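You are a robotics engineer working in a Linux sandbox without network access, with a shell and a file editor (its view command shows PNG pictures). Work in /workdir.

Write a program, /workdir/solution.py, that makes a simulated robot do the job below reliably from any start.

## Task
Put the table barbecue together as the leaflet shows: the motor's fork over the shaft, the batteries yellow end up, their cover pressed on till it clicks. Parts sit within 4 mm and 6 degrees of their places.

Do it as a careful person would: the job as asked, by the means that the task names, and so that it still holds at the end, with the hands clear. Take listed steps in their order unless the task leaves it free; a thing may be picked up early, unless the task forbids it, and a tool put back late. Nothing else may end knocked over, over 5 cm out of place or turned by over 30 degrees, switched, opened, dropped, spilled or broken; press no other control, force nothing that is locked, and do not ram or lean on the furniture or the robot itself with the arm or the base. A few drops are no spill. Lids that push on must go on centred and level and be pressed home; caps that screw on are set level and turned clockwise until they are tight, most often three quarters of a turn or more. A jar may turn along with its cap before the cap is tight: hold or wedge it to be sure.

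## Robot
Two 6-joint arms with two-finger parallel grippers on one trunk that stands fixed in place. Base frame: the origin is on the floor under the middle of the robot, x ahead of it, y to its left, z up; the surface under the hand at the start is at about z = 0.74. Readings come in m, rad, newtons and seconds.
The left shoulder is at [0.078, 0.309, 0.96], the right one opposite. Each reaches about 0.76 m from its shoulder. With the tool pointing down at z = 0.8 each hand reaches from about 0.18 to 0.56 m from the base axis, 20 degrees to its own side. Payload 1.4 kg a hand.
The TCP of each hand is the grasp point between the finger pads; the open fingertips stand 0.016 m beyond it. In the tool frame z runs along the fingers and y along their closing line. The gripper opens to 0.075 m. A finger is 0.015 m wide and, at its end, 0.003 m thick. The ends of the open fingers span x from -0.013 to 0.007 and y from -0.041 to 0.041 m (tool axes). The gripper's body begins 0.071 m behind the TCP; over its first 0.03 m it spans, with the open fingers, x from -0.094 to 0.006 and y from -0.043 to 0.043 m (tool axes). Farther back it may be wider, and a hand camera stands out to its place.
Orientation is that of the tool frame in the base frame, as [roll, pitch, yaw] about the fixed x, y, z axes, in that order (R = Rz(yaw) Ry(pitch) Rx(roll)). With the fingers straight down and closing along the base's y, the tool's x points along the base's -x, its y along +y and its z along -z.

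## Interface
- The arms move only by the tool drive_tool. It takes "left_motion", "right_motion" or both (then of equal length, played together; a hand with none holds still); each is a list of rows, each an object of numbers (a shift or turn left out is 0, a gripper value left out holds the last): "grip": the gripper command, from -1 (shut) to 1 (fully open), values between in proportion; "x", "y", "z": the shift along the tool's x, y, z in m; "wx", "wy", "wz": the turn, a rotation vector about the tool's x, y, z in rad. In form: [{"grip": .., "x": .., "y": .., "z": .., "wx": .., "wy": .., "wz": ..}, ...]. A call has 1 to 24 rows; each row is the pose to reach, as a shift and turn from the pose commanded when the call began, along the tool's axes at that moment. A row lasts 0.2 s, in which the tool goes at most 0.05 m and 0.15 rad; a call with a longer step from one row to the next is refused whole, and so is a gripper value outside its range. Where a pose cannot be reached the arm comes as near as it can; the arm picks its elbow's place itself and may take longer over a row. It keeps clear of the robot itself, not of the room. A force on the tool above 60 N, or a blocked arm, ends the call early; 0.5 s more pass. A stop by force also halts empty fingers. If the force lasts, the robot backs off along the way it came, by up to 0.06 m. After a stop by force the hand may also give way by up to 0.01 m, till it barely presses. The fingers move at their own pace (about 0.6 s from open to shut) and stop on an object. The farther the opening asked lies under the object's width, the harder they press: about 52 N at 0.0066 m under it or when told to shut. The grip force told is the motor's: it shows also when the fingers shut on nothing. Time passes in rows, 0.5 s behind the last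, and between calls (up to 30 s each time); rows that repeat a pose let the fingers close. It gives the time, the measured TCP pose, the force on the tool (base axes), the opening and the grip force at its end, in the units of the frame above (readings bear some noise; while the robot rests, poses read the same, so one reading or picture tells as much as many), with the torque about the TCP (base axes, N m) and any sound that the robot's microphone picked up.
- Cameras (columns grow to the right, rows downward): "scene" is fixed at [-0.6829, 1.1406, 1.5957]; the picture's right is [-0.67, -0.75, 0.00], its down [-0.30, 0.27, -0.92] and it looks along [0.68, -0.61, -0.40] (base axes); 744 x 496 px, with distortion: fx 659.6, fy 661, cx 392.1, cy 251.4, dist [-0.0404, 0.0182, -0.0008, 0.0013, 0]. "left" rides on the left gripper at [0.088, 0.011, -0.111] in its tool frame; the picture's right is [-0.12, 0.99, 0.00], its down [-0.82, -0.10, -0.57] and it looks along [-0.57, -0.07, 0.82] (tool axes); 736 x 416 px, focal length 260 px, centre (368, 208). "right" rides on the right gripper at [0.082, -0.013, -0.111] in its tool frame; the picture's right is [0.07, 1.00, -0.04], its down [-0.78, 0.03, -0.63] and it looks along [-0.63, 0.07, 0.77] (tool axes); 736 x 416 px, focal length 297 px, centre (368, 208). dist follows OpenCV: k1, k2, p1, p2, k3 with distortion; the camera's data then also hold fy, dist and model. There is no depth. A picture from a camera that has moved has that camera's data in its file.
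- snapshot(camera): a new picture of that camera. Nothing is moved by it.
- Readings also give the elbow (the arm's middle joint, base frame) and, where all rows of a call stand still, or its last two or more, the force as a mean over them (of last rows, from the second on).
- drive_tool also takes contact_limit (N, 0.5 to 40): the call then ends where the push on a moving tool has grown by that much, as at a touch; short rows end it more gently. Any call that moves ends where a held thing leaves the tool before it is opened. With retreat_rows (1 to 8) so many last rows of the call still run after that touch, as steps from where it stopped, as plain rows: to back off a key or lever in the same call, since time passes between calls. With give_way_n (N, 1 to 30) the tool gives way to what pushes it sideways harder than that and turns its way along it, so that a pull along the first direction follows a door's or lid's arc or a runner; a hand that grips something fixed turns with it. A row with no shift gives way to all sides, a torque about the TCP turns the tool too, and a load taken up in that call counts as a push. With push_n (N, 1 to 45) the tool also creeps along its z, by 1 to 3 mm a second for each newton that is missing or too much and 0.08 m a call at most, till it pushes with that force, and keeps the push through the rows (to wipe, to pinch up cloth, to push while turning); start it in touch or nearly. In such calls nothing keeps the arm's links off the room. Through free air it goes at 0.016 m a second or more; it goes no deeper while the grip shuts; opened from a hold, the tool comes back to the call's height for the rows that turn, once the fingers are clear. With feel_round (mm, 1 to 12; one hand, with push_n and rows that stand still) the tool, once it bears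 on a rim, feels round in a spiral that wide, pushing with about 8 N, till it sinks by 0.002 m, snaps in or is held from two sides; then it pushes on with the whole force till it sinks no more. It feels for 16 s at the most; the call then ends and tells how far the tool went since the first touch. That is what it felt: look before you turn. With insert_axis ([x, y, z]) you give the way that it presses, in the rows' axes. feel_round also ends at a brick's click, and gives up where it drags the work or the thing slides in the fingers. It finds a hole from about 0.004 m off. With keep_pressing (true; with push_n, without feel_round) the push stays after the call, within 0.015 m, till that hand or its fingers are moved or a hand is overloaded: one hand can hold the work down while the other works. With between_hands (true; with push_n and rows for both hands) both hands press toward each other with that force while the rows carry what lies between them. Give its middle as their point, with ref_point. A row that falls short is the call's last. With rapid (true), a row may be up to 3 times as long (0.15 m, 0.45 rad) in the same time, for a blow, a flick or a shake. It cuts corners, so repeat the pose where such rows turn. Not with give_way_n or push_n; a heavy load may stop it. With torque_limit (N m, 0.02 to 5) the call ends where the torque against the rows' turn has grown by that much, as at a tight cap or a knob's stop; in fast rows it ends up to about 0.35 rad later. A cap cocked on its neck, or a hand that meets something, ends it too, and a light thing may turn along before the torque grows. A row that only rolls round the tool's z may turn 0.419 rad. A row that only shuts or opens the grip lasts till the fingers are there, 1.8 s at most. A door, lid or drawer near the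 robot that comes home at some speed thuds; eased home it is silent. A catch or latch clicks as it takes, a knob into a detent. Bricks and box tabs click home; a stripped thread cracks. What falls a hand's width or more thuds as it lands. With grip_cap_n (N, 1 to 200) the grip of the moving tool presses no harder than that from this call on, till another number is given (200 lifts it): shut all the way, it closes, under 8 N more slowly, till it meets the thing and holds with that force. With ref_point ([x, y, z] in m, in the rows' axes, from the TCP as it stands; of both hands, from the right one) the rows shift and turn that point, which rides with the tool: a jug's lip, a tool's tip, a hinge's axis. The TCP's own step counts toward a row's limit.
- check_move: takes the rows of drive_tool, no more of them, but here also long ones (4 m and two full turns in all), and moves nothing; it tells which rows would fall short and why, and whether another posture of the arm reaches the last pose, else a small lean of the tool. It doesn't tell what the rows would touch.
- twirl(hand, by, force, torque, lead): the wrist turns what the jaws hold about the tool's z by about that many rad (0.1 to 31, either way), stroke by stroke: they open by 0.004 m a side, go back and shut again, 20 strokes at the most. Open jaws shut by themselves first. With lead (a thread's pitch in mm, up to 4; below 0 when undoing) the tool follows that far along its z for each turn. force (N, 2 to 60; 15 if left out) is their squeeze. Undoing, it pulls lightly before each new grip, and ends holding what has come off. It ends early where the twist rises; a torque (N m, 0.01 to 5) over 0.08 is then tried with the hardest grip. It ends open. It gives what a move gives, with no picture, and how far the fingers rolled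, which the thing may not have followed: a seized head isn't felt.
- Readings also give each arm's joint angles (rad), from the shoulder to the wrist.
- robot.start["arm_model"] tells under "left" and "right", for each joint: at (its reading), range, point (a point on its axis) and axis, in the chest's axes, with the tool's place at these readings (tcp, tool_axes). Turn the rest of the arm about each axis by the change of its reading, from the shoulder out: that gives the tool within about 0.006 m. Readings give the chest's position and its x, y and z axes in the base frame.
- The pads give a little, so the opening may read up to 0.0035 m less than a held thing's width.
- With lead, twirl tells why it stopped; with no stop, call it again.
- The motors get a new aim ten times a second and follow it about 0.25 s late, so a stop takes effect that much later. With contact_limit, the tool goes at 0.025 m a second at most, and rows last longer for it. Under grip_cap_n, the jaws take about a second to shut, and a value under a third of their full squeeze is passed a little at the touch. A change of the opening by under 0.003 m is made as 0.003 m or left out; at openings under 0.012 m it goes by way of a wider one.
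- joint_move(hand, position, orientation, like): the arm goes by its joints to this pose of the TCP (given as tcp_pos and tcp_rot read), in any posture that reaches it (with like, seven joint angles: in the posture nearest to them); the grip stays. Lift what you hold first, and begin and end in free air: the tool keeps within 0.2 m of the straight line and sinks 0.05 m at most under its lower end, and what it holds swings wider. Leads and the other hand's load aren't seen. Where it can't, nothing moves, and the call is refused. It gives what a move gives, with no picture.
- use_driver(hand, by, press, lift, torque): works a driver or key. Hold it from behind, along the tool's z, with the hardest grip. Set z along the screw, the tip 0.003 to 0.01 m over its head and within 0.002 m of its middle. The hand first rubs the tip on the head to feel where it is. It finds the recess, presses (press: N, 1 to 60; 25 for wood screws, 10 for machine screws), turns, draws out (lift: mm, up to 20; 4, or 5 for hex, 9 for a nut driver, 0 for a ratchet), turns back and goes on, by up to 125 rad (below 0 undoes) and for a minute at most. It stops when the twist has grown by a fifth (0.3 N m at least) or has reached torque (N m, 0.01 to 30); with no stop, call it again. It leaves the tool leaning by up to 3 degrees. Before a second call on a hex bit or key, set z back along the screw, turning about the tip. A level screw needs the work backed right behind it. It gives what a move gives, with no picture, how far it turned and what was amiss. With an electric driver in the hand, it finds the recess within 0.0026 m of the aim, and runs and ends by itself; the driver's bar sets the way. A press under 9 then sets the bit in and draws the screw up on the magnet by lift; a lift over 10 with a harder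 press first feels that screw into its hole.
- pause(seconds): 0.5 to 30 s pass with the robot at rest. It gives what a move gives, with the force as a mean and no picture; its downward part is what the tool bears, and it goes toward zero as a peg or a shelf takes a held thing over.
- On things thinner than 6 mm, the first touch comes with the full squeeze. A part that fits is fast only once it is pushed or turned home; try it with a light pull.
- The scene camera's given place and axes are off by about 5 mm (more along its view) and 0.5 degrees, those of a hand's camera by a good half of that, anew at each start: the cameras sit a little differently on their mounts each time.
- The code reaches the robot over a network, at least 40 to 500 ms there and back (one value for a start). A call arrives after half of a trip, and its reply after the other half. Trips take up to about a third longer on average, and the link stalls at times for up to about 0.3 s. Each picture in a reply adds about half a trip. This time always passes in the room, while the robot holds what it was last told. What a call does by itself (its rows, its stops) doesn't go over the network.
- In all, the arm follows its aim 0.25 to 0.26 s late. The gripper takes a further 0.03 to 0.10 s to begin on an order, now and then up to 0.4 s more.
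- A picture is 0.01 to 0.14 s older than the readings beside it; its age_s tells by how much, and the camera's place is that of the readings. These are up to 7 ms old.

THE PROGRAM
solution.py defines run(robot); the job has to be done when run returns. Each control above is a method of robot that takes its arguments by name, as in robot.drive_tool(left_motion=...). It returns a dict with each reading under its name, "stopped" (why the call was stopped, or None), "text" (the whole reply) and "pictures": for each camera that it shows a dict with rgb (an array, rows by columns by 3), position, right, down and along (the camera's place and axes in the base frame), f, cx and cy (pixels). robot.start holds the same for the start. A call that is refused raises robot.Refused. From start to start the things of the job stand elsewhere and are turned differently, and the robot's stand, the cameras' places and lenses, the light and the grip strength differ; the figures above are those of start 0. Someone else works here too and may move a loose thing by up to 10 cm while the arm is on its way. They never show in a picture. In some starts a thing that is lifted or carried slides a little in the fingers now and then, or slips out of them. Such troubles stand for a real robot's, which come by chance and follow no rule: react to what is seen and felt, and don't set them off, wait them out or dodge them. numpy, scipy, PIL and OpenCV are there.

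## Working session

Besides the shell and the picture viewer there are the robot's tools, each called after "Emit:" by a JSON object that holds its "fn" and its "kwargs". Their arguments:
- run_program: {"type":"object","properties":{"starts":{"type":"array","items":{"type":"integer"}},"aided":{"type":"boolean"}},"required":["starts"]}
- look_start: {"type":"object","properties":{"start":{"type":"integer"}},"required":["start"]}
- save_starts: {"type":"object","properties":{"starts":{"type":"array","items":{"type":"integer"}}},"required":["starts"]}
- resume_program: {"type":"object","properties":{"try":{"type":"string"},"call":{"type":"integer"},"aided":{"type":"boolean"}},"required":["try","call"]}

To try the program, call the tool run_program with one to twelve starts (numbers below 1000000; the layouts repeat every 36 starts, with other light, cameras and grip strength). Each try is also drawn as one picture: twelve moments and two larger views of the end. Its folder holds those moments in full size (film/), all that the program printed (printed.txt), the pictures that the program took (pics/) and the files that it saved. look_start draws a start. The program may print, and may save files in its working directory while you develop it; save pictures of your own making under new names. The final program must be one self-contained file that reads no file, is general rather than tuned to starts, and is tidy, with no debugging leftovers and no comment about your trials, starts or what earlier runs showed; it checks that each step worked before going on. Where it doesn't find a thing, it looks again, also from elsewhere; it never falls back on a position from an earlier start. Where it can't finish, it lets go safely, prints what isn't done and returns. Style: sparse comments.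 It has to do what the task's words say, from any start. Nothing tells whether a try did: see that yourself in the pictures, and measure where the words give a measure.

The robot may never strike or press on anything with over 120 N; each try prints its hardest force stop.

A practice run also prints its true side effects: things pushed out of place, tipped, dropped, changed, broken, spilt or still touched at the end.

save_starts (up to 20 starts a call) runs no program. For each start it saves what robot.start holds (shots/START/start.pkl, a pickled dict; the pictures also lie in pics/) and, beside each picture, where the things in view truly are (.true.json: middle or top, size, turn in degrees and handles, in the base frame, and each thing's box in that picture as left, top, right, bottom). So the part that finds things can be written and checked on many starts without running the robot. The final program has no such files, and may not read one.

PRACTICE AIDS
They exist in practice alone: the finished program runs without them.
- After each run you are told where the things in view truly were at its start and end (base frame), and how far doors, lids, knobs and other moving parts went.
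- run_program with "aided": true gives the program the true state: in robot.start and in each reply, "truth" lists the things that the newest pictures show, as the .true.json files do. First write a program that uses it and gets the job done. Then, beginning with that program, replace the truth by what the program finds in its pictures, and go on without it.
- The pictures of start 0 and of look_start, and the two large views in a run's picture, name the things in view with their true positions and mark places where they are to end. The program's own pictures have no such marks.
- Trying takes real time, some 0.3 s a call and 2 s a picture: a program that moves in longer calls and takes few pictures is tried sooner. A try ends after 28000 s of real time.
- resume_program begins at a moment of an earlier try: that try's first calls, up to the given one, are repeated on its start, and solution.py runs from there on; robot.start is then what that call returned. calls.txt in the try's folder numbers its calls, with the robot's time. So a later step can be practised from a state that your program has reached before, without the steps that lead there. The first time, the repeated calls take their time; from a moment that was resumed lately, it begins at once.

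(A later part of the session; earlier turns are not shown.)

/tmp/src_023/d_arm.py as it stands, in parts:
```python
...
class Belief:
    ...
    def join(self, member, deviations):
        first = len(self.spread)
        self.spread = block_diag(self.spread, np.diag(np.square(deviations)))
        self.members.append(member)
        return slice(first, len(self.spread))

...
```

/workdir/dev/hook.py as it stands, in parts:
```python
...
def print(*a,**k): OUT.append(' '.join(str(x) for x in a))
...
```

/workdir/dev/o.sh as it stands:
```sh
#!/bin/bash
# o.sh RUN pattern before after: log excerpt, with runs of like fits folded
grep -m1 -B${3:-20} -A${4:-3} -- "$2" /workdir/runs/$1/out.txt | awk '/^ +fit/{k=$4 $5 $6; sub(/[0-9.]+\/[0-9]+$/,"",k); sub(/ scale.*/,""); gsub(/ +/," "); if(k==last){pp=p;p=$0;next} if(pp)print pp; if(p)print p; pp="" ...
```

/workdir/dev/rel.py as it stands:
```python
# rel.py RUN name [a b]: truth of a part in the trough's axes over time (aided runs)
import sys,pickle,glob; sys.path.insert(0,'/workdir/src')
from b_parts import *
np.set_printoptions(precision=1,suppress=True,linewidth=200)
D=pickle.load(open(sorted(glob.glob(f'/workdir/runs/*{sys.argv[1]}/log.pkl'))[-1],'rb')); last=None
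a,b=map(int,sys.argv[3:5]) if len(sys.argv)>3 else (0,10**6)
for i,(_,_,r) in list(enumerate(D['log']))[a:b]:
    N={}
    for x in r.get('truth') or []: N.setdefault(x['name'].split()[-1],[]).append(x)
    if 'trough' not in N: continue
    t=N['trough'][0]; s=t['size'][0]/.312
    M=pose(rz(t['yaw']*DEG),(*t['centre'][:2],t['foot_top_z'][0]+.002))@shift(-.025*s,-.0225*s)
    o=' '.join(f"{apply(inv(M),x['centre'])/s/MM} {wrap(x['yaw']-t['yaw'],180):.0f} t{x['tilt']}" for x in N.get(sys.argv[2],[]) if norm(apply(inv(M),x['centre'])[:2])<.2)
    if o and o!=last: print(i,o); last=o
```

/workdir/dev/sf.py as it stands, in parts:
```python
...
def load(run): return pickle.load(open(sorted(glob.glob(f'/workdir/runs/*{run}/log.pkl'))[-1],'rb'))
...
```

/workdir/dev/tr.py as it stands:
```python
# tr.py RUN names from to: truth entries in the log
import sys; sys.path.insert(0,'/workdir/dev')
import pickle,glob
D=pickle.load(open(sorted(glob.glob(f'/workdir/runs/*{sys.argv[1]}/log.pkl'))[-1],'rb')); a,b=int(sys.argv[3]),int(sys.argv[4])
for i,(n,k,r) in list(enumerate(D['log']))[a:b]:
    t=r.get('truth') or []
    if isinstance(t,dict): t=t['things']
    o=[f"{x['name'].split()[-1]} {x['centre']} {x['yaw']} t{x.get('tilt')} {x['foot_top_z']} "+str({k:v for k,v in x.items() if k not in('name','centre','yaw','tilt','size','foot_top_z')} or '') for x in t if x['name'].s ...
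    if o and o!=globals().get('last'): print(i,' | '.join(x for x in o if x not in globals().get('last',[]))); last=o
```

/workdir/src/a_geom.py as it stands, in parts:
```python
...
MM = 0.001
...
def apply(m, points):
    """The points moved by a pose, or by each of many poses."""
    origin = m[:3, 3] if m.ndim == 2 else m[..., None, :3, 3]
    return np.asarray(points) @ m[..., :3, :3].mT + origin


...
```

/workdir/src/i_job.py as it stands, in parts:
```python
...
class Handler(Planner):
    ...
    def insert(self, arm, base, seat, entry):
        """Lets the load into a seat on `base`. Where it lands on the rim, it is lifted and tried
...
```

Emit:
{"fn": "run_program", "kwargs": {"starts": [48,54,55,40,42,49,43,51], "aided": true}}

```text
start 48: the program ran to its end; ended at 1017 s after 638 calls; force stops 0; side effects: none; picture: runs/024_start48/film.png
truly, at the start (base frame, m): barbecue trough middle [0.622, -0.121, 0.82], turned 19.0 degrees; charcoal grate middle [0.337, -0.003, 0.768], turned -115.0 degrees; notched spit rest middle [0.328, -0.32, 0.776], turned -3.0 degrees; notched spit rest middle [0.33, -0.276, 0.776], turned -3.0 degrees; brass worm shaft middle [0.325, -0.4, 0.762], turned -174.0 degrees; red spit motor middle [0.352, -0.219, 0.772], turned 91.0 degrees; blue battery middle [0.496, -0.307, 0.764], turned -84.0 degrees; blue battery middle [0.582, -0.491, 0.764], turned 108.0 degrees; cogged spit middle [0.441, 0.394, 0.763], turned -96.0 degrees; cogged spit middle [0.436, 0.35, 0.763], turned -96.0 degrees; cogged spit middle [0.432, 0.305, 0.763], turned -96.0 degrees; cogged spit middle [0.427, 0.261, 0.763], turned -96.0 degrees; cogged spit middle [0.422, 0.215, 0.763], turned -96.0 degrees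; cogged spit middle [0.418, 0.171, 0.763], turned -96.0 degrees; red cog guard middle [0.335, -0.472, 0.753], turned 8.0 degrees; battery cover middle [0.365, -0.584, 0.754], turned 51.0 degrees
truly, at the end (base frame, m): barbecue trough middle [0.393, -0.034, 0.82], turned -172.0 degrees; charcoal grate middle [0.413, -0.009, 0.814], turned 8.0 degrees; notched spit rest middle [0.404, 0.064, 0.853], turned 8.0 degrees; notched spit rest middle [0.423, -0.081, 0.853], turned 8.0 degrees; brass worm shaft middle [0.43, -0.101, 0.849], turned -172.0 degrees; red spit motor middle [0.278, -0.122, 0.842], turned -172.0 degrees; cogged spit middle [0.501, 0.039, 0.87], turned -173.0 degrees; cogged spit middle [0.465, 0.035, 0.87], turned -173.0 degrees; cogged spit middle [0.427, 0.027, 0.87], turned -172.0 degrees; cogged spit middle [0.39, 0.023, 0.87], turned -172.0 degrees; cogged spit middle [0.353, 0.018, 0.87], turned -173.0 degrees; cogged spit middle [0.317, 0.012, 0.87], turned -173.0 degrees; red cog guard middle [0.431, -0.118, 0.9], turned 8.0 degrees; battery cover middle [0.273, -0.123, 0.882], turned -172.0 degrees; shaft block middle [0.325, -0.4, 0.752], turned -84.0 degrees; slotted block middle [0.329, -0.298, 0.752], turned -93.0 degrees
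grate:r6@40 c drag:r21/21>-170 grate:l15@20 c rest:r36@10 rest:r38@30 shaft:r79@0 motor:r13@0 battery:r93@30 battery:r79@0 cover:r13@0 x x ? ? [battery cover LOST #379] found[ 1  0  1  0 -1  0] cover:l44@46 press34! spit:l3@10 spit:l4@20 spit:l5@30 spit:l6@40 guard:r124@10 The barbecue is put together. 2064s

start 54: the program ran to its end; ended at 1231 s after 693 calls; force stops 0; side effects: none; picture: runs/024_start54/film.png
truly, at the start (base frame, m): barbecue trough middle [0.644, 0.153, 0.818], turned 2.0 degrees; charcoal grate middle [0.406, 0.189, 0.765], turned -86.0 degrees; notched spit rest middle [0.461, -0.148, 0.774], turned 21.0 degrees; notched spit rest middle [0.446, -0.109, 0.774], turned 21.0 degrees; brass worm shaft middle [0.471, -0.22, 0.759], turned -163.0 degrees; red spit motor middle [0.409, -0.003, 0.77], turned 42.0 degrees; blue battery middle [0.607, -0.054, 0.762], turned -34.0 degrees; blue battery middle [0.572, -0.033, 0.762], turned -94.0 degrees; cogged spit middle [0.377, 0.581, 0.761], turned -77.0 degrees; cogged spit middle [0.387, 0.537, 0.761], turned -77.0 degrees; cogged spit middle [0.397, 0.492, 0.761], turned -77.0 degrees; cogged spit middle [0.407, 0.449, 0.761], turned -77.0 degrees; cogged spit middle [0.417, 0.405, 0.761], turned -77.0 degrees; cogged spit middle [0.427, 0.36, 0.761], turned -77.0 degrees; red cog guard middle [0.568, -0.336, 0.75], turned 153.0 degrees; battery cover middle [0.727, -0.035, 0.752], turned -111.0 degrees
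truly, at the end (base frame, m): barbecue trough middle [0.459, 0.114, 0.818], turned -175.0 degrees; charcoal grate middle [0.481, 0.139, 0.813], turned -174.0 degrees; notched spit rest middle [0.474, 0.211, 0.851], turned 5.0 degrees; notched spit rest middle [0.488, 0.065, 0.851], turned 5.0 degrees; brass worm shaft middle [0.493, 0.044, 0.847], turned -175.0 degrees; red spit motor middle [0.339, 0.029, 0.841], turned -174.0 degrees; cogged spit middle [0.572, 0.181, 0.869], turned -175.0 degrees; cogged spit middle [0.535, 0.177, 0.869], turned -174.0 degrees; cogged spit middle [0.496, 0.175, 0.869], turned -175.0 degrees; cogged spit middle [0.459, 0.172, 0.869], turned -175.0 degrees; cogged spit middle [0.421, 0.168, 0.869], turned -175.0 degrees; cogged spit middle [0.384, 0.164, 0.869], turned -175.0 degrees; red cog guard middle [0.493, 0.028, 0.899], turned -174.0 degrees; spit rack middle [0.438, 0.479, 0.751], turned -77.0 degrees; shaft block middle [0.472, -0.22, 0.749], turned -73.0 degrees
grate:l6@40 c drag:l15/22>-179 drag:l10/10>-172 drag:l3/3>-173 grate:l14@10 rest:r39@40 rest:r65@60 ? shaft:r82@30 aside motor:r34@-15 motor:l13@0 battery:r115@30 [battery has moved #323] battery:r116@40 battery:r193@40 [battery LOST #355] found[  13   54    0    0    0 -130] battery:r206@52 pullbattery cover[ 0.4  1.3 -0.5 -2.   0.1  1.6][-0.08 -0.03 -0.  ] cover:r19@52 press28! spit:l2@0 spit:l3@10 spit:l5@30 spit:l6@40 ? guard:r138@40 x x x x x x x The barbecue is put together. 2404s

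start 55: the program ran to its end; ended at 916 s after 601 calls; force stops 0; side effects: none; picture: runs/024_start55/film.png
truly, at the start (base frame, m): barbecue trough middle [0.522, -0.062, 0.817], turned -102.0 degrees; charcoal grate middle [0.312, 0.049, 0.765], turned -93.0 degrees; notched spit rest middle [0.393, -0.308, 0.773], turned -9.0 degrees; notched spit rest middle [0.4, -0.264, 0.773], turned -9.0 degrees; brass worm shaft middle [0.357, -0.378, 0.759], turned -180.0 degrees; red spit motor middle [0.244, -0.142, 0.769], turned 59.0 degrees; blue battery middle [0.547, -0.275, 0.761], turned -146.0 degrees; blue battery middle [0.327, -0.153, 0.761], turned -97.0 degrees; cogged spit middle [0.487, 0.441, 0.76], turned -91.0 degrees; cogged spit middle [0.487, 0.396, 0.76], turned -91.0 degrees; cogged spit middle [0.486, 0.351, 0.76], turned -91.0 degrees; cogged spit middle [0.486, 0.306, 0.76], turned -91.0 degrees; cogged spit middle [0.486, 0.261, 0.76], turned -91.0 degrees; cogged spit middle [0.485, 0.216, 0.76], turned -91.0 degrees; red cog guard middle [0.337, -0.496, 0.75], turned 3.0 degrees; battery cover middle [0.702, -0.373, 0.751], turned -108.0 degrees
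truly, at the end (base frame, m): barbecue trough middle [0.375, 0.031, 0.817], turned -168.0 degrees; charcoal grate middle [0.394, 0.057, 0.811], turned -168.0 degrees; notched spit rest middle [0.41, -0.013, 0.85], turned 12.0 degrees; notched spit rest middle [0.38, 0.129, 0.85], turned 12.0 degrees; brass worm shaft middle [0.417, -0.032, 0.846], turned -168.0 degrees; red spit motor middle [0.268, -0.065, 0.84], turned -168.0 degrees; cogged spit middle [0.479, 0.11, 0.867], turned -168.0 degrees; cogged spit middle [0.443, 0.104, 0.867], turned -168.0 degrees; cogged spit middle [0.406, 0.097, 0.867], turned -168.0 degrees; cogged spit middle [0.37, 0.089, 0.867], turned -169.0 degrees; cogged spit middle [0.333, 0.081, 0.867], turned -168.0 degrees; cogged spit middle [0.296, 0.073, 0.867], turned -168.0 degrees; red cog guard middle [0.419, -0.05, 0.897], turned 12.0 degrees; battery cover middle [0.263, -0.066, 0.879], turned 13.0 degrees; shaft block middle [0.357, -0.376, 0.749], turned -90.0 degrees; slotted block middle [0.396, -0.286, 0.749], turned -99.0 degrees
grate:r16@30 c c drag:l11/11>-174 rest:r36@10 rest:r39@40 shaft:r80@10 aside motor:r57@15 motor:r13@0 battery:r79@0 cover:r18@47 x x press6! grate:l14@10 c spit:l2@0 spit:l3@10 guard:r135@10 The barbecue is put together. 1812s

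start 40: the program ran to its end; ended at 1165 s after 658 calls; force stops 0; side effects: none; picture: runs/024_start40/film.png
truly, at the start (base frame, m): barbecue trough middle [0.689, -0.099, 0.821], turned -9.0 degrees; charcoal grate middle [0.322, -0.029, 0.767], turned -86.0 degrees; notched spit rest middle [0.346, -0.307, 0.776], turned 7.0 degrees; notched spit rest middle [0.341, -0.265, 0.776], turned 7.0 degrees; brass worm shaft middle [0.398, -0.389, 0.761], turned -177.0 degrees; red spit motor middle [0.458, -0.116, 0.772], turned 100.0 degrees; blue battery middle [0.264, -0.206, 0.763], turned 23.0 degrees; blue battery middle [0.638, -0.515, 0.763], turned -168.0 degrees; cogged spit middle [0.445, 0.458, 0.763], turned -77.0 degrees; cogged spit middle [0.455, 0.414, 0.763], turned -77.0 degrees; cogged spit middle [0.465, 0.368, 0.763], turned -77.0 degrees; cogged spit middle [0.475, 0.323, 0.763], turned -77.0 degrees; cogged spit middle [0.485, 0.278, 0.763], turned -77.0 degrees; cogged spit middle [0.495, 0.234, 0.763], turned -77.0 degrees; red cog guard middle [0.393, -0.505, 0.752], turned -12.0 degrees; battery cover middle [0.795, -0.274, 0.754], turned -141.0 degrees
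truly, at the end (base frame, m): barbecue trough middle [0.398, -0.036, 0.821], turned -140.0 degrees; charcoal grate middle [0.403, -0.003, 0.815], turned 39.0 degrees; notched spit rest middle [0.356, 0.055, 0.854], turned 40.0 degrees; notched spit rest middle [0.451, -0.06, 0.854], turned 40.0 degrees; brass worm shaft middle [0.467, -0.075, 0.85], turned -140.0 degrees; red spit motor middle [0.346, -0.175, 0.844], turned -140.0 degrees; cogged spit middle [0.456, 0.085, 0.872], turned -140.0 degrees; cogged spit middle [0.425, 0.062, 0.872], turned -141.0 degrees; cogged spit middle [0.396, 0.036, 0.872], turned -141.0 degrees; cogged spit middle [0.365, 0.014, 0.872], turned -141.0 degrees; cogged spit middle [0.336, -0.012, 0.872], turned -140.0 degrees; cogged spit middle [0.307, -0.036, 0.872], turned -141.0 degrees; red cog guard middle [0.476, -0.089, 0.902], turned 39.0 degrees; battery cover middle [0.342, -0.179, 0.884], turned -140.0 degrees; shaft block middle [0.398, -0.389, 0.751], turned -87.0 degrees; slotted block middle [0.344, -0.284, 0.751], turned -84.0 degrees
grate:r9@56 x x slid3 x c aside motor:r13@0 drag:r12/16>-135 drag:l6/6>-143 grate:r15@20 slid6 c rest:r37@20 slid1 shaft:r81@20 ? motor:r13@0 battery:r72@40 battery:r57@0 pullbattery cover[ 0.   1.4 -0.7 -2.  -0.4 -1.7][-0.09 -0.   -0.  ] pullbattery cover[ 0.   1.2 -0.6 -1.4 -0.2 -1.8][-0.09 -0.   -0.  ] slid0 aside cover:r91@52 cover:r3@10 press22! spit:l3@10 guard:r103@20 The barbecue is put together. 2293s

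start 42: the program ran to its end; ended at 1035 s after 586 calls; force stops 0; side effects: none; picture: runs/024_start42/film.png
truly, at the start (base frame, m): barbecue trough middle [0.611, 0.019, 0.814], turned -94.0 degrees; charcoal grate middle [0.376, 0.017, 0.759], turned -78.0 degrees; notched spit rest middle [0.442, -0.272, 0.768], turned -12.0 degrees; notched spit rest middle [0.451, -0.23, 0.768], turned -12.0 degrees; brass worm shaft middle [0.469, -0.362, 0.753], turned -177.0 degrees; red spit motor middle [0.651, -0.267, 0.764], turned 51.0 degrees; blue battery middle [0.497, -0.519, 0.755], turned 80.0 degrees; blue battery middle [0.612, -0.511, 0.755], turned 69.0 degrees; cogged spit middle [0.511, 0.504, 0.755], turned -96.0 degrees; cogged spit middle [0.506, 0.458, 0.755], turned -96.0 degrees; cogged spit middle [0.501, 0.41, 0.755], turned -96.0 degrees; cogged spit middle [0.496, 0.363, 0.755], turned -96.0 degrees; cogged spit middle [0.491, 0.316, 0.755], turned -96.0 degrees; cogged spit middle [0.486, 0.269, 0.755], turned -96.0 degrees; red cog guard middle [0.495, -0.455, 0.744], turned 11.0 degrees; battery cover middle [0.753, -0.301, 0.746], turned -140.0 degrees
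truly, at the end (base frame, m): barbecue trough middle [0.415, 0.024, 0.814], turned -174.0 degrees; charcoal grate middle [0.436, 0.048, 0.808], turned -173.0 degrees; notched spit rest middle [0.446, -0.027, 0.849], turned 6.0 degrees; notched spit rest middle [0.429, 0.125, 0.849], turned 6.0 degrees; brass worm shaft middle [0.447, -0.049, 0.844], turned -174.0 degrees; red spit motor middle [0.293, -0.065, 0.838], turned -174.0 degrees; cogged spit middle [0.532, 0.096, 0.867], turned -173.0 degrees; cogged spit middle [0.492, 0.093, 0.867], turned -174.0 degrees; cogged spit middle [0.453, 0.089, 0.867], turned -174.0 degrees; cogged spit middle [0.413, 0.084, 0.867], turned -174.0 degrees; cogged spit middle [0.375, 0.08, 0.867], turned -173.0 degrees; cogged spit middle [0.336, 0.075, 0.867], turned -173.0 degrees; red cog guard middle [0.45, -0.066, 0.898], turned -174.0 degrees; battery cover middle [0.287, -0.065, 0.879], turned 7.0 degrees; shaft block middle [0.482, -0.361, 0.743], turned -87.0 degrees; spit rack middle [0.537, 0.383, 0.745], turned -96.0 degrees
grate:l28@40 c c drag:l10/10>-176 grate:l14@10 [grate LOST #116] [left arm was stopped #117] found[ 1 -2 48 -1  0  0] rest:r36@10 rest:r39@40 shaft:r79@0 ? motor:r39@40 battery:r104@30 battery:r167@0 pullbattery cover[ 0.   1.2 -0.6 -1.5  0.1  1.6][-0.09  0.   -0.  ] cover:r18@47 x press34! spit:l2@0 spit:l3@10 spit:l4@20 spit:l5@30 guard:r233@0 The barbecue is put together. 1983s

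start 49: the program ran to its end; ended at 1175 s after 708 calls; force stops 0; side effects: none; picture: runs/024_start49/film.png
truly, at the start (base frame, m): barbecue trough middle [0.735, -0.023, 0.827], turned -3.0 degrees; charcoal grate middle [0.346, -0.022, 0.772], turned -89.0 degrees; notched spit rest middle [0.407, -0.314, 0.781], turned 6.0 degrees; notched spit rest middle [0.402, -0.271, 0.781], turned 6.0 degrees; brass worm shaft middle [0.39, -0.415, 0.766], turned -167.0 degrees; red spit motor middle [0.378, -0.192, 0.777], turned -89.0 degrees; blue battery middle [0.603, -0.277, 0.768], turned 46.0 degrees; blue battery middle [0.506, -0.155, 0.768], turned -12.0 degrees; cogged spit middle [0.356, 0.421, 0.767], turned -82.0 degrees; cogged spit middle [0.363, 0.375, 0.767], turned -82.0 degrees; cogged spit middle [0.37, 0.327, 0.767], turned -82.0 degrees; cogged spit middle [0.377, 0.28, 0.767], turned -81.0 degrees; cogged spit middle [0.383, 0.234, 0.767], turned -82.0 degrees; cogged spit middle [0.39, 0.187, 0.767], turned -82.0 degrees; red cog guard middle [0.488, -0.549, 0.756], turned -8.0 degrees; battery cover middle [0.756, -0.289, 0.758], turned 20.0 degrees
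truly, at the end (base frame, m): barbecue trough middle [0.422, 0.012, 0.827], turned -160.0 degrees; charcoal grate middle [0.44, 0.043, 0.821], turned -160.0 degrees; notched spit rest middle [0.414, 0.114, 0.861], turned 20.0 degrees; notched spit rest middle [0.465, -0.03, 0.861], turned 20.0 degrees; brass worm shaft middle [0.47, -0.051, 0.857], turned -160.0 degrees; red spit motor middle [0.323, -0.105, 0.851], turned -160.0 degrees; cogged spit middle [0.52, 0.109, 0.88], turned -160.0 degrees; cogged spit middle [0.482, 0.097, 0.88], turned -160.0 degrees; cogged spit middle [0.445, 0.083, 0.88], turned -160.0 degrees; cogged spit middle [0.408, 0.07, 0.88], turned -160.0 degrees; cogged spit middle [0.371, 0.057, 0.88], turned -160.0 degrees; cogged spit middle [0.334, 0.043, 0.88], turned -161.0 degrees; red cog guard middle [0.479, -0.066, 0.911], turned 19.0 degrees; battery cover middle [0.318, -0.107, 0.892], turned 19.0 degrees; shaft block middle [0.39, -0.415, 0.755], turned -77.0 degrees; spit rack middle [0.411, 0.31, 0.757], turned -82.0 degrees
drag:r11/11>-65 grate:l5@30 c c drag:l15/15>-164 grate:l14@10 c rest:r37@20 rest:r39@40 slid5 shaft:r81@20 motor:r15@20 battery:r68@0 battery:r93@30 pullbattery cover[ 0.   1.2 -0.6 -1.6  0.3  1.8][-0.09 -0.   -0.  ] slid0 aside cover:r30@52 [battery cover was not gripped well #362] aside cover:r92@54 [battery cover LOST #365] found[ 42  35   0   0   0 -37] pullbattery cover[ 0.1  1.3 -0.5 -2.1  0.4  1.7][-0.09 -0.01 -0.  ] slid0 pullbattery cover[ 0.1  1.3 -0.6 -1.8  0.3  1.7][-0.09 -0.01 -0.  ] slid0 pullbattery cover[ 0.1  1.3 -0.5 -1.9  0.3  1.7][-0.09 -0.01 -0.  ] slid0 pullbattery cover[ 0.1  1.2 -0.5 -1.9 -0.3 -1.7][-0.09 -0.01 -0.  ] slid0 aside cover:r91@52 [battery cover was not gripped well #432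] aside cover:r91@52 [battery cover LOST #435] found[  21  -33    0    0    0 -156] aside cover:r92@54 cover:r14@10 press6! spit:l2@0 spit:l3@10 spit:l4@20 guard:r136@20 The barbecue is 2188s

start 43: the program ran to its end; ended at 3275 s after 1517 calls; force stops 0; side effects: none; picture: runs/024_start43/film.png
truly, at the start (base frame, m): barbecue trough middle [0.553, -0.153, 0.82], turned -102.0 degrees; charcoal grate middle [0.359, -0.072, 0.765], turned -94.0 degrees; notched spit rest middle [0.385, -0.42, 0.774], turned 7.0 degrees; notched spit rest middle [0.38, -0.377, 0.774], turned 7.0 degrees; brass worm shaft middle [0.384, -0.484, 0.759], turned -176.0 degrees; red spit motor middle [0.306, -0.281, 0.77], turned 116.0 degrees; blue battery middle [0.726, -0.472, 0.761], turned -57.0 degrees; blue battery middle [0.747, -0.416, 0.761], turned 53.0 degrees; cogged spit middle [0.458, 0.345, 0.76], turned -88.0 degrees; cogged spit middle [0.46, 0.298, 0.76], turned -88.0 degrees; cogged spit middle [0.462, 0.251, 0.76], turned -88.0 degrees; cogged spit middle [0.464, 0.203, 0.76], turned -88.0 degrees; cogged spit middle [0.466, 0.156, 0.76], turned -88.0 degrees; cogged spit middle [0.468, 0.108, 0.76], turned -88.0 degrees; red cog guard middle [0.42, -0.639, 0.749], turned -158.0 degrees; battery cover middle [0.592, -0.39, 0.751], turned -73.0 degrees
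truly, at the end (base frame, m): barbecue trough middle [0.421, -0.062, 0.82], turned -173.0 degrees; charcoal grate middle [0.443, -0.036, 0.814], turned -173.0 degrees; notched spit rest middle [0.435, 0.042, 0.855], turned 7.0 degrees; notched spit rest middle [0.453, -0.111, 0.855], turned 7.0 degrees; brass worm shaft middle [0.459, -0.134, 0.85], turned -173.0 degrees; red spit motor middle [0.299, -0.153, 0.844], turned -173.0 degrees; blue battery middle [0.726, -0.472, 0.761], turned -57.0 degrees; blue battery middle [0.727, -0.406, 0.749], turned 61.0 degrees; cogged spit middle [0.458, 0.345, 0.76], turned -88.0 degrees; cogged spit middle [0.46, 0.298, 0.76], turned -88.0 degrees; cogged spit middle [0.462, 0.251, 0.76], turned -88.0 degrees; cogged spit middle [0.464, 0.203, 0.76], turned -88.0 degrees; cogged spit middle [0.466, 0.156, 0.76], turned -88.0 degrees; cogged spit middle [0.468, 0.108, 0.76], turned -88.0 degrees; red cog guard middle [0.42, -0.639, 0.749], turned -158.0 degrees; battery cover middle [0.592, -0.39, 0.751], turned -73.0 degrees
grate:r17@40 c drag:r12/12>-174 grate:r15@20 c rest:r36@10 rest:r38@30 shaft:r80@10 motor:r13@0 pullbattery[-0.2  1.2 -0.5 -1.7 -0.3 -1.8][-0.08  0.04 -0.  ] slid0 [battery LOST #268] [battery is not to be found #358] [battery is not to be found #447] [battery is not to be found #536] [battery is not to be found #625] [battery is not to be found #714] [battery is not to be found #803] [battery is not to be found #892] [battery is not to be found #982] [battery is not to be found #1071] [battery is not to be found #1160] [battery is not to be found #1250] [battery is not to be found #1339] [battery is not to be found #1428] [battery is not to be found #1517] Not done: battery, battery, battery cover, spit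, spit, spit, spit, spit, spit, cog guard, the cover's click. 3703s

start 51: the program ran to its end; ended at 1117 s after 678 calls; force stops 0; side effects: none; picture: runs/024_start51/film.png
truly, at the start (base frame, m): barbecue trough middle [0.529, -0.114, 0.82], turned -94.0 degrees; charcoal grate middle [0.32, -0.066, 0.764], turned -95.0 degrees; notched spit rest middle [0.331, -0.376, 0.773], turned -9.0 degrees; notched spit rest middle [0.338, -0.333, 0.773], turned -9.0 degrees; brass worm shaft middle [0.366, -0.45, 0.758], turned 179.0 degrees; red spit motor middle [0.306, -0.248, 0.769], turned 40.0 degrees; blue battery middle [0.664, -0.521, 0.76], turned -150.0 degrees; blue battery middle [0.53, -0.392, 0.76], turned 14.0 degrees; cogged spit middle [0.479, 0.346, 0.76], turned -91.0 degrees; cogged spit middle [0.478, 0.299, 0.76], turned -91.0 degrees; cogged spit middle [0.477, 0.25, 0.76], turned -91.0 degrees; cogged spit middle [0.476, 0.204, 0.76], turned -91.0 degrees; cogged spit middle [0.476, 0.156, 0.76], turned -91.0 degrees; cogged spit middle [0.475, 0.108, 0.76], turned -91.0 degrees; red cog guard middle [0.355, -0.568, 0.749], turned -154.0 degrees; battery cover middle [0.718, -0.325, 0.751], turned -15.0 degrees
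truly, at the end (base frame, m): barbecue trough middle [0.385, -0.058, 0.82], turned -176.0 degrees; charcoal grate middle [0.41, -0.034, 0.814], turned -176.0 degrees; notched spit rest middle [0.415, -0.11, 0.854], turned 4.0 degrees; notched spit rest middle [0.405, 0.043, 0.854], turned 4.0 degrees; brass worm shaft middle [0.414, -0.133, 0.85], turned -176.0 degrees; red spit motor middle [0.257, -0.142, 0.843], turned -176.0 degrees; cogged spit middle [0.506, 0.008, 0.872], turned -176.0 degrees; cogged spit middle [0.467, 0.008, 0.872], turned -176.0 degrees; cogged spit middle [0.428, 0.006, 0.872], turned -177.0 degrees; cogged spit middle [0.389, 0.004, 0.872], turned -177.0 degrees; cogged spit middle [0.348, -0.001, 0.872], turned -177.0 degrees; cogged spit middle [0.31, -0.003, 0.872], turned -177.0 degrees; red cog guard middle [0.418, -0.15, 0.904], turned -176.0 degrees; battery cover middle [0.252, -0.143, 0.885], turned 4.0 degrees; shaft block middle [0.366, -0.45, 0.748], turned -91.0 degrees; slotted block middle [0.334, -0.356, 0.748], turned -99.0 degrees
grate:r16@30 c c c drag:r17/17>-174 grate:r14@10 c c rest:r36@10 rest:r37@20 shaft:r79@0 motor:r35@0 [motor LOST #250] found[  8   0   0  -1  -1 179] motor:r34@-15 [motor LOST #270] found[  57   21   67 -118  136   -1] motor:r34@-15 battery:r79@0 battery:r194@47 pullbattery cover[-0.   1.1 -0.4 -1.6 -0.3 -1.8][-0.09  0.   -0.  ] aside cover:r27@30 [battery cover was not gripped well #400] aside cover:r29@47 [battery cover LOST #403] found[  11  -57    0    0    0 -175] aside cover:r28@40 cover:r13@0 slid3 press28! spit:l2@0 spit:l3@10 spit:l4@20 spit:l5@30 guard:r113@10 The barbecue is put together. 2185s
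```

```bash
cd /workdir; cat dev/endoff.py; for s in 48 54 55 40 42 49 51; do python dev/endoff.py 024_start$s | cut -c1-400; done
```

```text
# endoff.py RUN: last truth of each part in the trough's axes (aided runs)
import sys,pickle,glob; sys.path.insert(0,'/workdir/src')
from b_parts import *
np.set_printoptions(precision=1,suppress=True,linewidth=200)
for run in sys.argv[1:]:
    D=pickle.load(open(sorted(glob.glob(f'/workdir/runs/*{run}/log.pkl'))[-1],'rb')); T={}
    for _,_,r in D['log']:
        N={}
        for a in r.get('truth') or []: N.setdefault(a['name'].split()[-1],[]).append(a)
        T.update(N)
    t=T['trough'][0]; s=t['size'][0]/.312
    M=pose(rz(t['yaw']*DEG),(*t['centre'][:2],t['foot_top_z'][0]+.002))@shift(-.025*s,-.0225*s)
    print(run,s,t)
    for n in ('grate','rest','shaft','motor','battery','cover','spit','guard'):
        for a in T[n]: print(' ',n,apply(inv(M),a['centre'])/s/MM,round(wrap(a['yaw']-t['yaw'],360),1),a.get('tilt'))
024_start48 0.9711538461538461 {'name': 'barbecue trough', 'centre': [0.393, -0.034, 0.82], 'size': [0.303, 0.213, 0.163], 'yaw': -172.0, 'tilt': 0, 'foot_top_z': [0.738, 0.901]}
  grate [ 1.  -0.1 76.2] -180.0 0
  rest [ -0.3 -75.9 116.4] -180.0 0
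  rest [  1.1  74.7 116.4] -180.0 0
  shaft [ -3.1  96.1 112.2] 0.0 9
  motor [154.9  95.8 105. ] 0.0 0
  battery [160.   80.5 131.8] -86.0 0
  battery [161.1 110.5 131.8] -76.0 0
  cover [160.1  96.1 146.2] 0.0 0
  spit [-95.6 -36.5 133.9] -1.0 9
  spit [-58.3 -37.5 133.9] -1.0 9
  spit [-18.4 -34.8 133.9] 0.0 9
  spit [ 19.9 -36.1 133.9] 0.0 9
  spit [ 58.3 -36.3 133.9] -1.0 9
  spit [ 95.9 -35.3 133.9] -1.0 9
  guard [ -1.7 113.6 164.8] -180.0 0
024_start54 0.9807692307692307 {'name': 'barbecue trough', 'centre': [0.459, 0.114, 0.818], 'size': [0.306, 0.215, 0.165], 'yaw': -175.0, 'tilt': 0, 'foot_top_z': [0.736, 0.9]}
  grate [ 0.4 -0.9 76.5] 1.0 0
  rest [  1.1 -74.7 115.2] -180.0 0
  rest [ -0.1  74.8 115.2] -180.0 0
  shaft [ -3.3  96.6 111.1] 0.0 61
  motor [154.4  98.2 105. ] 1.0 0
  battery [159.8 113.1 130.5] 116.0 0
  cover [159.5  97.7 145.8] -178.0 0
  spit [-95.7 -35.5 133.6] 0.0 9
  spit [-57.8 -34.7 133.6] 1.0 9
  spit [-18.  -36.2 133.6] 0.0 9
  spit [ 19.8 -36.4 133.6] 0.0 9
  spit [ 58.8 -35.7 133.6] 0.0 9
  spit [ 96.7 -35.  133.6] 0.0 9
  guard [ -1.9 112.9 164.2] 1.0 0
024_start55 0.9743589743589743 {'name': 'barbecue trough', 'centre': [0.375, 0.031, 0.817], 'size': [0.304, 0.213, 0.163], 'yaw': -168.0, 'tilt': 0, 'foot_top_z': [0.735, 0.899]}
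  grate [ 0.4  0.5 75.9] 0.0 0
  rest [ -0.7  74.1 116. ] -180.0 0
  rest [ -0.9 -74.8 116. ] -180.0 0
  shaft [ -3.7  94.7 111.9] 0.0 12
  motor [152.9  96.  105.7] 0.0 0
  battery [158.9  80.1 131.4] -144.0 0
  cover [158.1  96.  145.7] -179.0 0
  spit [-96.3 -34.6 133.4] 0.0 9
  spit [-58.8 -36.3 133.4] 0.0 9
  spit [-20.2 -37.1 133.4] 0.0 9
  spit [ 17.6 -36.8 133.4] -1.0 9
  spit [ 56.5 -36.7 133.4] 0.0 9
  spit [ 95.3 -36.5 133.4] 0.0 9
  guard [ -1.9 113.2 164.2] -180.0 0
024_start40 0.9967948717948718 {'name': 'barbecue trough', 'centre': [0.398, -0.036, 0.821], 'size': [0.311, 0.218, 0.167], 'yaw': -140.0, 'tilt': 0, 'foot_top_z': [0.737, 0.904]}
  grate [-0.1  0.4 76.2] 179.0 0
  rest [ -1.4 -74.5 115.4] -180.0 0
  rest [ -0.3  75.1 115.4] -180.0 0
  shaft [ -2.9  97.  111.4] 0.0 27
  motor [154.6  95.8 105.3] 0.0 0
  battery [160.2  80.6 131.4] -12.0 0
  battery [160.3 112.  131.4] -56.0 0
  cover [160.3  96.3 145.5] 0.0 0
  spit [-97.6 -33.1 133.4] 0.0 9
  spit [-58.9 -35.4 133.4] -1.0 9
  spit [-19.9 -34.1 133.4] -1.0 9
  spit [ 18.1 -37.2 133.4] -1.0 9
  spit [ 57.2 -35.9 133.4] 0.0 9
  spit [ 94.9 -36.2 133.4] -1.0 9
  guard [ -0.8 113.5 163.5] 179.0 0
024_start42 1.0192307692307692 {'name': 'barbecue trough', 'centre': [0.415, 0.024, 0.814], 'size': [0.318, 0.223, 0.171], 'yaw': -174.0, 'tilt': 0, 'foot_top_z': [0.729, 0.9]}
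  grate [ 2.   1.2 75.5] 1.0 0
  rest [ -0.   75.4 115.8] -180.0 0
  rest [  1.  -74.6 115.8] -180.0 0
  shaft [  1.3  97.  110.9] 0.0 9
  motor [153.2  96.8 105. ] 0.0 0
  battery [158.6  82.5 130.5] 73.0 0
  battery [158.7 112.  130.5] -125.0 0
  cover [159.   96.2 145.2] -179.0 0
  spit [-96.5 -35.8 133.4] 1.0 9
  spit [-57.2 -36.9 133.4] 0.0 9
  spit [-18.7 -37.  133.4] 0.0 9
  spit [ 20.8 -36.3 133.4] 0.0 9
  spit [ 58.3 -36.2 133.4] 1.0 9
  spit [ 96.9 -35.4 133.4] 1.0 9
  guard [  0.1 113.9 163.8] 0.0 0
024_start49 1.0224358974358974 {'name': 'barbecue trough', 'centre': [0.422, 0.012, 0.827], 'size': [0.319, 0.223, 0.171], 'yaw': -160.0, 'tilt': 0, 'foot_top_z': [0.741, 0.913]}
  grate [-1.9  0.  76.3] 0.0 0
  rest [ -1.8 -73.9 115.4] -180.0 0
  rest [ -0.5  75.5 115.4] -180.0 0
  shaft [  2.   96.5 111.5] 0.0 27
  motor [155.1  96.9 105.6] 0.0 0
  battery [160.   81.6 131.1] -154.0 0
  battery [159.6 112.  131.1] -27.0 0
  cover [160.4  97.1 145.7] 179.0 0
  spit [-97.5 -33.9 134. ] 0.0 9
  spit [-58.6 -35.6 134. ] 0.0 9
  spit [-19.9 -35.1 134. ] 0.0 9
  spit [ 18.5 -35.5 134. ] 0.0 9
  spit [ 56.8 -35.9 134. ] 0.0 9
  spit [ 95.5 -35.4 134. ] -1.0 9
  guard [ -1.3 113.3 164.3] 179.0 0
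024_start51 1.0256410256410258 {'name': 'barbecue trough', 'centre': [0.385, -0.058, 0.82], 'size': [0.32, 0.224, 0.172], 'yaw': -176.0, 'tilt': 0, 'foot_top_z': [0.734, 0.906]}
  grate [-0.9  0.9 76. ] 0.0 0
  rest [ -0.6  75.1 115. ] -180.0 0
  rest [ -1.3 -74.4 115. ] -180.0 0
  shaft [  1.9  97.4 111.1] 0.0 9
  motor [155.2  95.5 104.3] 0.0 0
  battery [161.2 110.7 130.6] -120.0 0
  cover [160.1  96.1 145.3] -180.0 0
  spit [-97.2 -33.5 132.6] 0.0 9
  spit [-59.2 -36.1 132.6] 0.0 9
  spit [-21.2 -36.8 132.6] -1.0 9
  spit [ 16.9 -37.5 132.6] -1.0 9
  spit [ 57.1 -35.5 132.6] -1.0 9
  spit [ 94.2 -36.1 132.6] -1.0 9
  guard [ -0.8 114.2 163.8] 0.0 0
```

```bash
cd /workdir && dev/o.sh 024_start43 "NOTE pullbattery" 2 22; python dev/tr.py 024_start43 battery 250 275 | cut -c1-200; grep -n "snapshot" runs/024_start43/calls.txt | awk -F: '$1>250 && $1<275' | cut -c1-60
```

```text
 end motor [True] [-0.3 -0.2 0.5 -0.1 0.2 -0.2]
STATE 254
NOTE pullbattery[-0.2 1.2 -0.5 -1.7 -0.3 -1.8][-0.08 0.04 -0. ] 255
 fit 1230 pic 257 battery 0.76/346 d [-0. 1.5 -2.2 -0.5 -0.1 -0.2]
 fit 1231 pic 257 battery 0.74/347 d [-0.1 1.8 -1.8 -0.5 -0.2 -0.1]
 twins battery [ 63.28 -62.6 ]
 fit 1232 pic 260 battery 0.75/388 d [ 0.2 -1. -0.5 -0.5 -0.1 0.1]
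 fit 1233 pic 260 battery 0.76/387 d [ 0.3 -1.2 -0.7 -0.5 -0.1 0.1]
 twins battery [ 60.6 -60.05]
 pressed [ 0.71 -1.19 3.28 -0.17 -0.42 -0.15] [-0.5 0.4 1.7]
 pulled [-1.5 0.01 -4.42 -0.19 0.37 0.22] [ 2.7 -0.2 -1.5]
 slide [-47. -42. -39. -40. -11. -12. -22. -34. -34.]
NOTE slid0 268
250 battery [0.726, -0.472, 0.761] -57.0 t0 [0.736, 0.785]  | battery [0.747, -0.416, 0.761] 53.0 t0 [0.736, 0.785] 
263 battery [0.727, -0.406, 0.749] 61.0 t90 [0.734, 0.764] 
254:254 516.2 s snapshot
257:257 527.4 s snapshot
260:260 531.5 s snapshot
267:267 545.8 s snapshot
271:271 555.6 s snapshot
273:273 558.3 s snapshot
```

```bash
cd /workdir && ls start0 start0/pics pics | head -40; python - <<'E'
import json,glob
print(json.load(open('/workdir/start0/pics/000_scene.json')))
f=sorted(glob.glob('/workdir/shots/0/pics/*true.json'))[-1]; d=json.load(open(f)); d=d if isinstance(d,list) else d.get('things',d)
for x in d[:1]+[x for x in d if 'spit' in x['name'] and 'cogged' in x['name']][:1]: print(x)
E
```

```text
pics:

start0:
pics

start0/pics:
000_left.json
000_left.png
000_right.json
000_right.png
000_scene.json
000_scene.png
{'position': [-0.6829, 1.1406, 1.5957], 'right': [-0.6656, -0.7463, 0.0], 'down': [-0.2987, 0.2664, -0.9164], 'along': [0.6839, -0.61, -0.4002], 'f': 659.6, 'cx': 392.1, 'cy': 251.4, 'fy': 661.0, 'dist': [-0.0404, 0.0182, -0.0008, 0.0013, 0], 'model': 'radial', 'age_s': 0.029}
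{'name': 'barbecue trough', 'centre': [0.64, -0.092, 0.82], 'size': [0.307, 0.215, 0.165], 'yaw': -173.0, 'tilt': 0, 'foot_top_z': [0.738, 0.902], 'box': [346, 204, 465, 295]}
{'name': 'cogged spit', 'centre': [0.473, 0.387, 0.763], 'size': [0.026, 0.267, 0.026], 'yaw': -99.0, 'tilt': 9, 'foot_top_z': [0.748, 0.778], 'box': [276, 317, 332, 372]}
```

View /workdir/runs/024_start40/film.png

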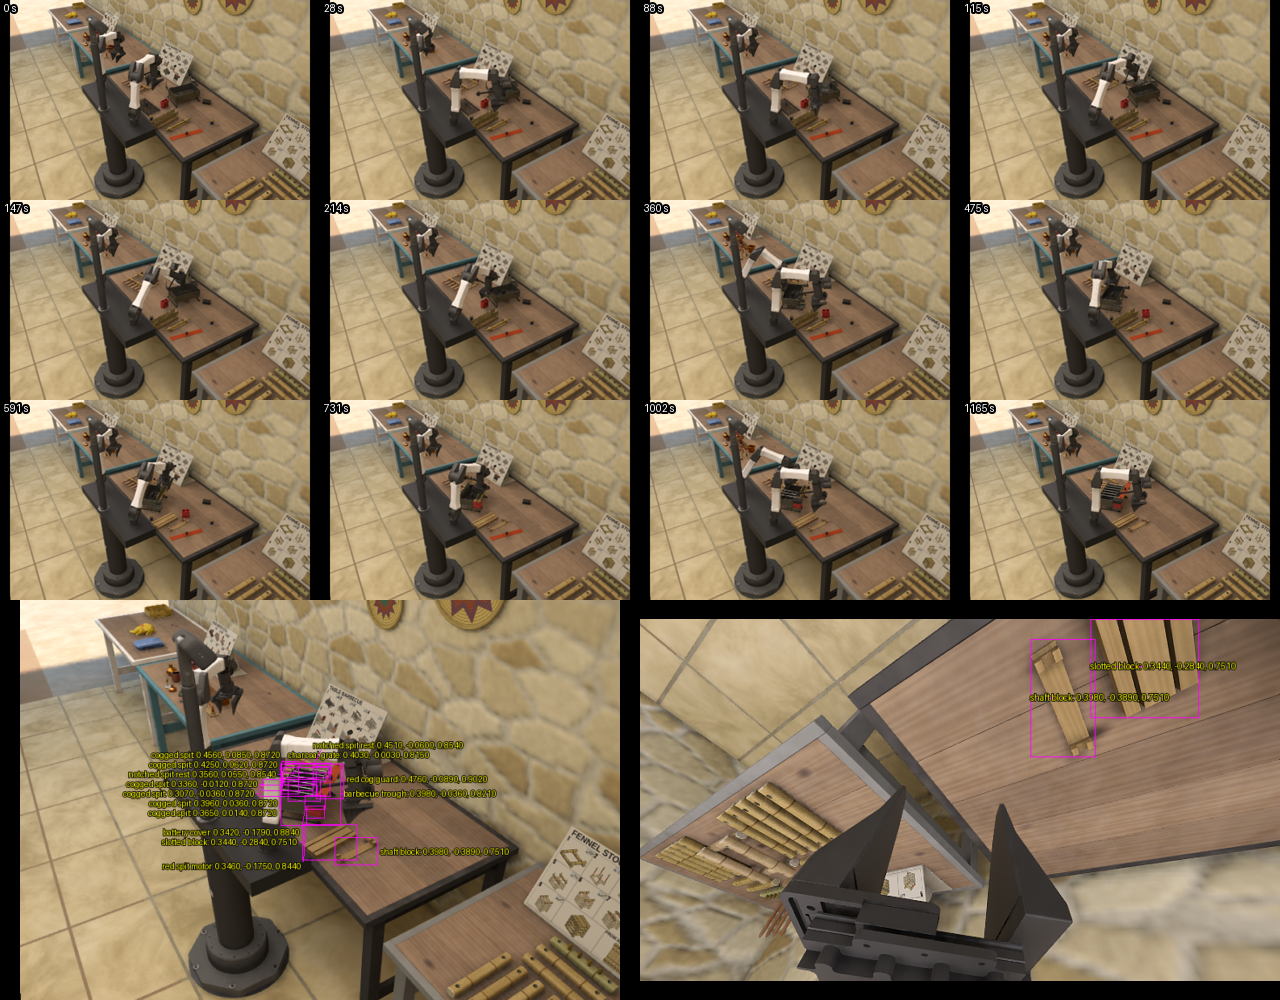

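```bash
cd /workdir && cat > /tmp/sb.py <<'E'
import sys; sys.path.insert(0,'/workdir/dev')
from sf import *
K=sys.argv[1]; a,b=map(int,sys.argv[2].split(':'))
for run in sys.argv[3:]:
    D=load(run); seen=set(); o=[]; pics=sorted({F['pic'] for F in D['fits'] if F['kind']==K and F['pic']>33})[a:b]
    ax={F['pic']:F['guess'] for F in D['fits'][::-1] if F['kind']==K}
    s0=[x for _,_,r in D['log'][:1] for x in r['truth'] if 'trough' in x['name']][0]['size'][0]/.312
    L={}
    for F in D['fits']:
        if F['pic'] in pics: L.setdefault((F['pic'],F['kind']),[]).append(F)
    for (p,k),FF in L.items():
        if k not in (K,'trough','cradle of the shaft'): continue
        F=FF[9] if len(FF) in (11,12) and K=='spit' else FF[0]
        m={'trough':np.array([.0252,.0227,.0825]),K:np.zeros(3)}.get(k,np.array([0,0,.0219]))*F['scale']
        T=[np.array(x['centre']) for x in D['log'][p][2]['truth'] if x['name'].split()[-1]==k.split()[-1]]
        if not T: continue
        t=min(T,key=lambda c:norm(c-apply(F['at'],m)))
        A=ax[p][:3,:3]; sg=np.sign(A[:,0]@F['camera'][:3,2]); e=lambda M:((apply(M,m)-t)/MM)@A[:,0]*(sg if K!='spit' else 1)
        o.append(f"{p}{k[0]} {e(F['guess']):.1f}>{e(F['at']):.1f}")
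    print(run,f"s {s0:.3f}/{F['scale']:.3f} dir{sg:.0f}",' '.join(o))
E
python /tmp/sb.py spit 0:14 024_start48 024_start40 024_start49 024_start51;  python /tmp/sb.py "worm shaft" 0:7 024_start{48,54,55,40,42,49,51,43}; grep -h "racked worm" runs/024*/out.txt | awk '{printf "%s %s;",$4,$5}'; python dev/rel.py 024_start40 spit | head -12
```

```text
024_start48 s 0.971/0.973 dir1 449s 10.7>10.0 452s 10.1>10.2 455s 10.0>10.7 459t -1.5>1.6 459s -0.8>-0.9 461t -0.9>-0.4 461s -1.0>-1.1 469t -0.7>-0.5 469s -1.0>-1.0 474t -0.6>-1.5 474s -1.1>-0.7 476s 10.5>10.1 479s 10.2>10.4 482s 10.1>10.7 486t -0.8>0.8 486s -1.0>-1.1 488t -0.4>-0.1 488s -0.3>-0.4 496t -0.3>-0.6 496s -1.4>-1.4 501t -0.4>-1.3 501s -1.7>-1.6
024_start40 s 0.997/0.994 dir1 474s 3.6>2.7 477s 2.7>3.0 480s 3.1>3.2 483t 3.3>3.9 483s 2.7>2.5 485t 3.5>3.5 485s 2.7>2.7 493t 3.4>3.6 493s 2.2>2.2 498t 3.5>3.8 498s 2.2>2.8 500s 3.5>2.4 503s 2.4>2.6 506s 1.7>2.0 509t 3.6>3.7 509s 2.0>2.0 511t 3.6>3.7 511s 2.8>2.8 519t 3.7>3.7 519s 2.8>2.7 524t 3.7>3.7 524s 2.7>3.1
024_start49 s 1.022/1.021 dir1 518s -13.2>-13.4 521s -13.5>-13.7 524s -13.7>-14.5 528t -6.4>-5.4 528s -7.2>-7.0 530t -6.1>-5.5 530s -7.5>-7.4 538t -5.9>-6.4 538s -7.2>-7.3 543t -6.0>-6.1 543s -7.2>-6.9 545s -13.7>-13.9 548s -13.9>-13.8 551s -13.3>-14.1 555t -6.1>-5.5 555s -7.8>-7.6 557t -5.8>-5.6 557s -7.1>-7.0 565t -5.7>-5.8 565s -7.4>-7.5 570t -5.7>-5.5 570s -7.2>-7.4
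024_start51 s 1.026/1.030 dir1 35s -38.7>-38.8 485s -14.7>-14.1 488s -6.9>-7.8 491s -7.8>-7.6 495t -0.5>-0.8 495s -1.6>-1.5 497t -0.4>0.5 497s -0.8>-0.7 505t -0.1>-0.0 505s -0.8>-0.7 511t -0.0>-0.1 511s -0.7>-0.7 513s -3.2>-7.0 516s -7.1>-8.2 519s -7.8>-8.7 524t -0.3>0.9 524s -0.9>-0.9 526t 0.2>0.3 526s -0.7>-0.7 534t 0.3>-0.6 534s -0.5>-0.5
024_start48 s 0.971/0.972 dir-1 206c 13.7>14.7 206w 13.2>13.3 209c 14.2>15.2 209w 13.5>13.6 212w 13.9>13.9 215t 13.3>14.4 215w 12.9>12.9 217t 13.7>14.1 217w 13.4>13.4 224t 13.8>13.4 224w 12.9>12.9 229t 13.6>14.4 229w 13.4>13.3
024_start54 s 0.981/0.980 dir-1 242c -1.1>-1.6 242w -1.0>-1.5 245c -1.3>-1.1 245w -1.4>-1.7 248w -2.0>-2.0 252t -1.0>-0.4 252w -2.1>-2.1 254t -0.5>-0.6 254w -1.3>-1.3 261t -0.5>-0.6 261w -1.5>-1.5 266t -0.5>-1.9 266w -2.1>-2.0
024_start55 s 0.974/0.974 dir-1 165c -1.1>-0.6 165w -0.9>-1.3 168c -0.8>-0.9 168w -1.4>-1.6 171w -1.5>-1.5 174t -1.0>-0.1 174w -1.1>-1.1 176t -0.6>-0.1 176w -1.9>-1.9 183t -0.4>-1.1 183w -1.5>-1.5 188t -0.8>-0.5 188w -1.9>-1.5
024_start40 s 0.997/0.994 dir-1 261c 4.7>5.7 261w 4.3>4.3 264c 5.3>5.6 264w 4.3>4.2 267w 3.3>3.3 270t 3.4>3.6 270w 1.3>1.3 272t 3.4>3.8 272w 1.4>1.4 279t 3.6>3.3 279w 1.8>1.7 284t 3.5>2.9 284w 0.7>0.4
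024_start42 s 1.019/1.023 dir-1 196c -3.3>-4.1 196w -17.4>-18.5 199c -3.6>-3.4 199w -18.4>-18.4 202w -17.2>-17.2 206t -17.9>-13.2 206w -15.8>-15.8 208t -16.1>-14.8 208w -16.9>-16.9 215t -15.5>-15.5 215w -17.6>-17.6 220t -15.5>-11.2 220w -16.5>-16.4
024_start49 s 1.022/1.022 dir-1 227c -4.8>-3.6 227w 0.1>-0.1 230c -4.1>-4.2 230w -0.0>-0.2 233w -0.1>-0.1 237t -9.6>-8.4 237w -3.2>-3.2 239t -9.0>-8.6 239w -3.6>-3.6 246t -8.8>-8.6 246w -3.8>-3.8 251t -8.7>-8.6 251w -4.3>-4.7
024_start51 s 1.026/1.030 dir-1 34c -10.9>-9.6 34w -34.5>-34.6 217c -9.9>-9.4 217w -7.8>-8.6 220c -9.6>-9.3 220w -8.4>-8.4 223w -8.5>-8.5 226t -14.6>-13.6 226w -12.3>-12.3 228t -14.2>-14.4 228w -12.8>-12.8 235t -14.3>-13.9 235w -12.3>-12.3
024_start43 s 1.026/1.024 dir-1 205c -2.8>-1.3 205w -1.8>-2.4 208c -2.0>-2.0 208w -2.5>-2.7 211w -3.7>-3.7 214t -2.8>-1.3 214w -3.9>-3.9 216t -2.3>-2.1 216w -3.7>-3.7 223t -2.3>-2.2 223w -4.8>-4.8 228t -2.2>-1.8 228w -4.4>-4.7
[-1.01 0.;[-13.5 0.;[ 0.21;[-0.95 0.;[ 4.15;[ 1.68;[ 0.24;[ 0.11;482 [ 96.  -39.7 170.5] 0 t9
484 [ 95.8 -38.2 164.5] 0 t9
486 [ 95.1 -37.6 156.5] 0 t9
487 [ 95.1 -37.6 153.5] -1 t9
488 [ 95.1 -37.6 148.5] -1 t9
489 [ 95.1 -37.6 143.5] -1 t9
490 [ 95.1 -37.6 140.5] -1 t9
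491 [ 95.1 -37.6 136.4] -1 t9
492 [ 94.2 -35.5 133.4] -1 t9
508 [ 56.6 -38.1 171.5] 0 t9 [ 94.2 -35.5 133.4] -1 t9
510 [ 56.6 -38.1 162.5] -1 t9 [ 94.2 -35.5 133.4] -1 t9
512 [ 56.6 -38.1 157.5] -1 t9 [ 94.2 -35.5 133.4] -1 t9
```

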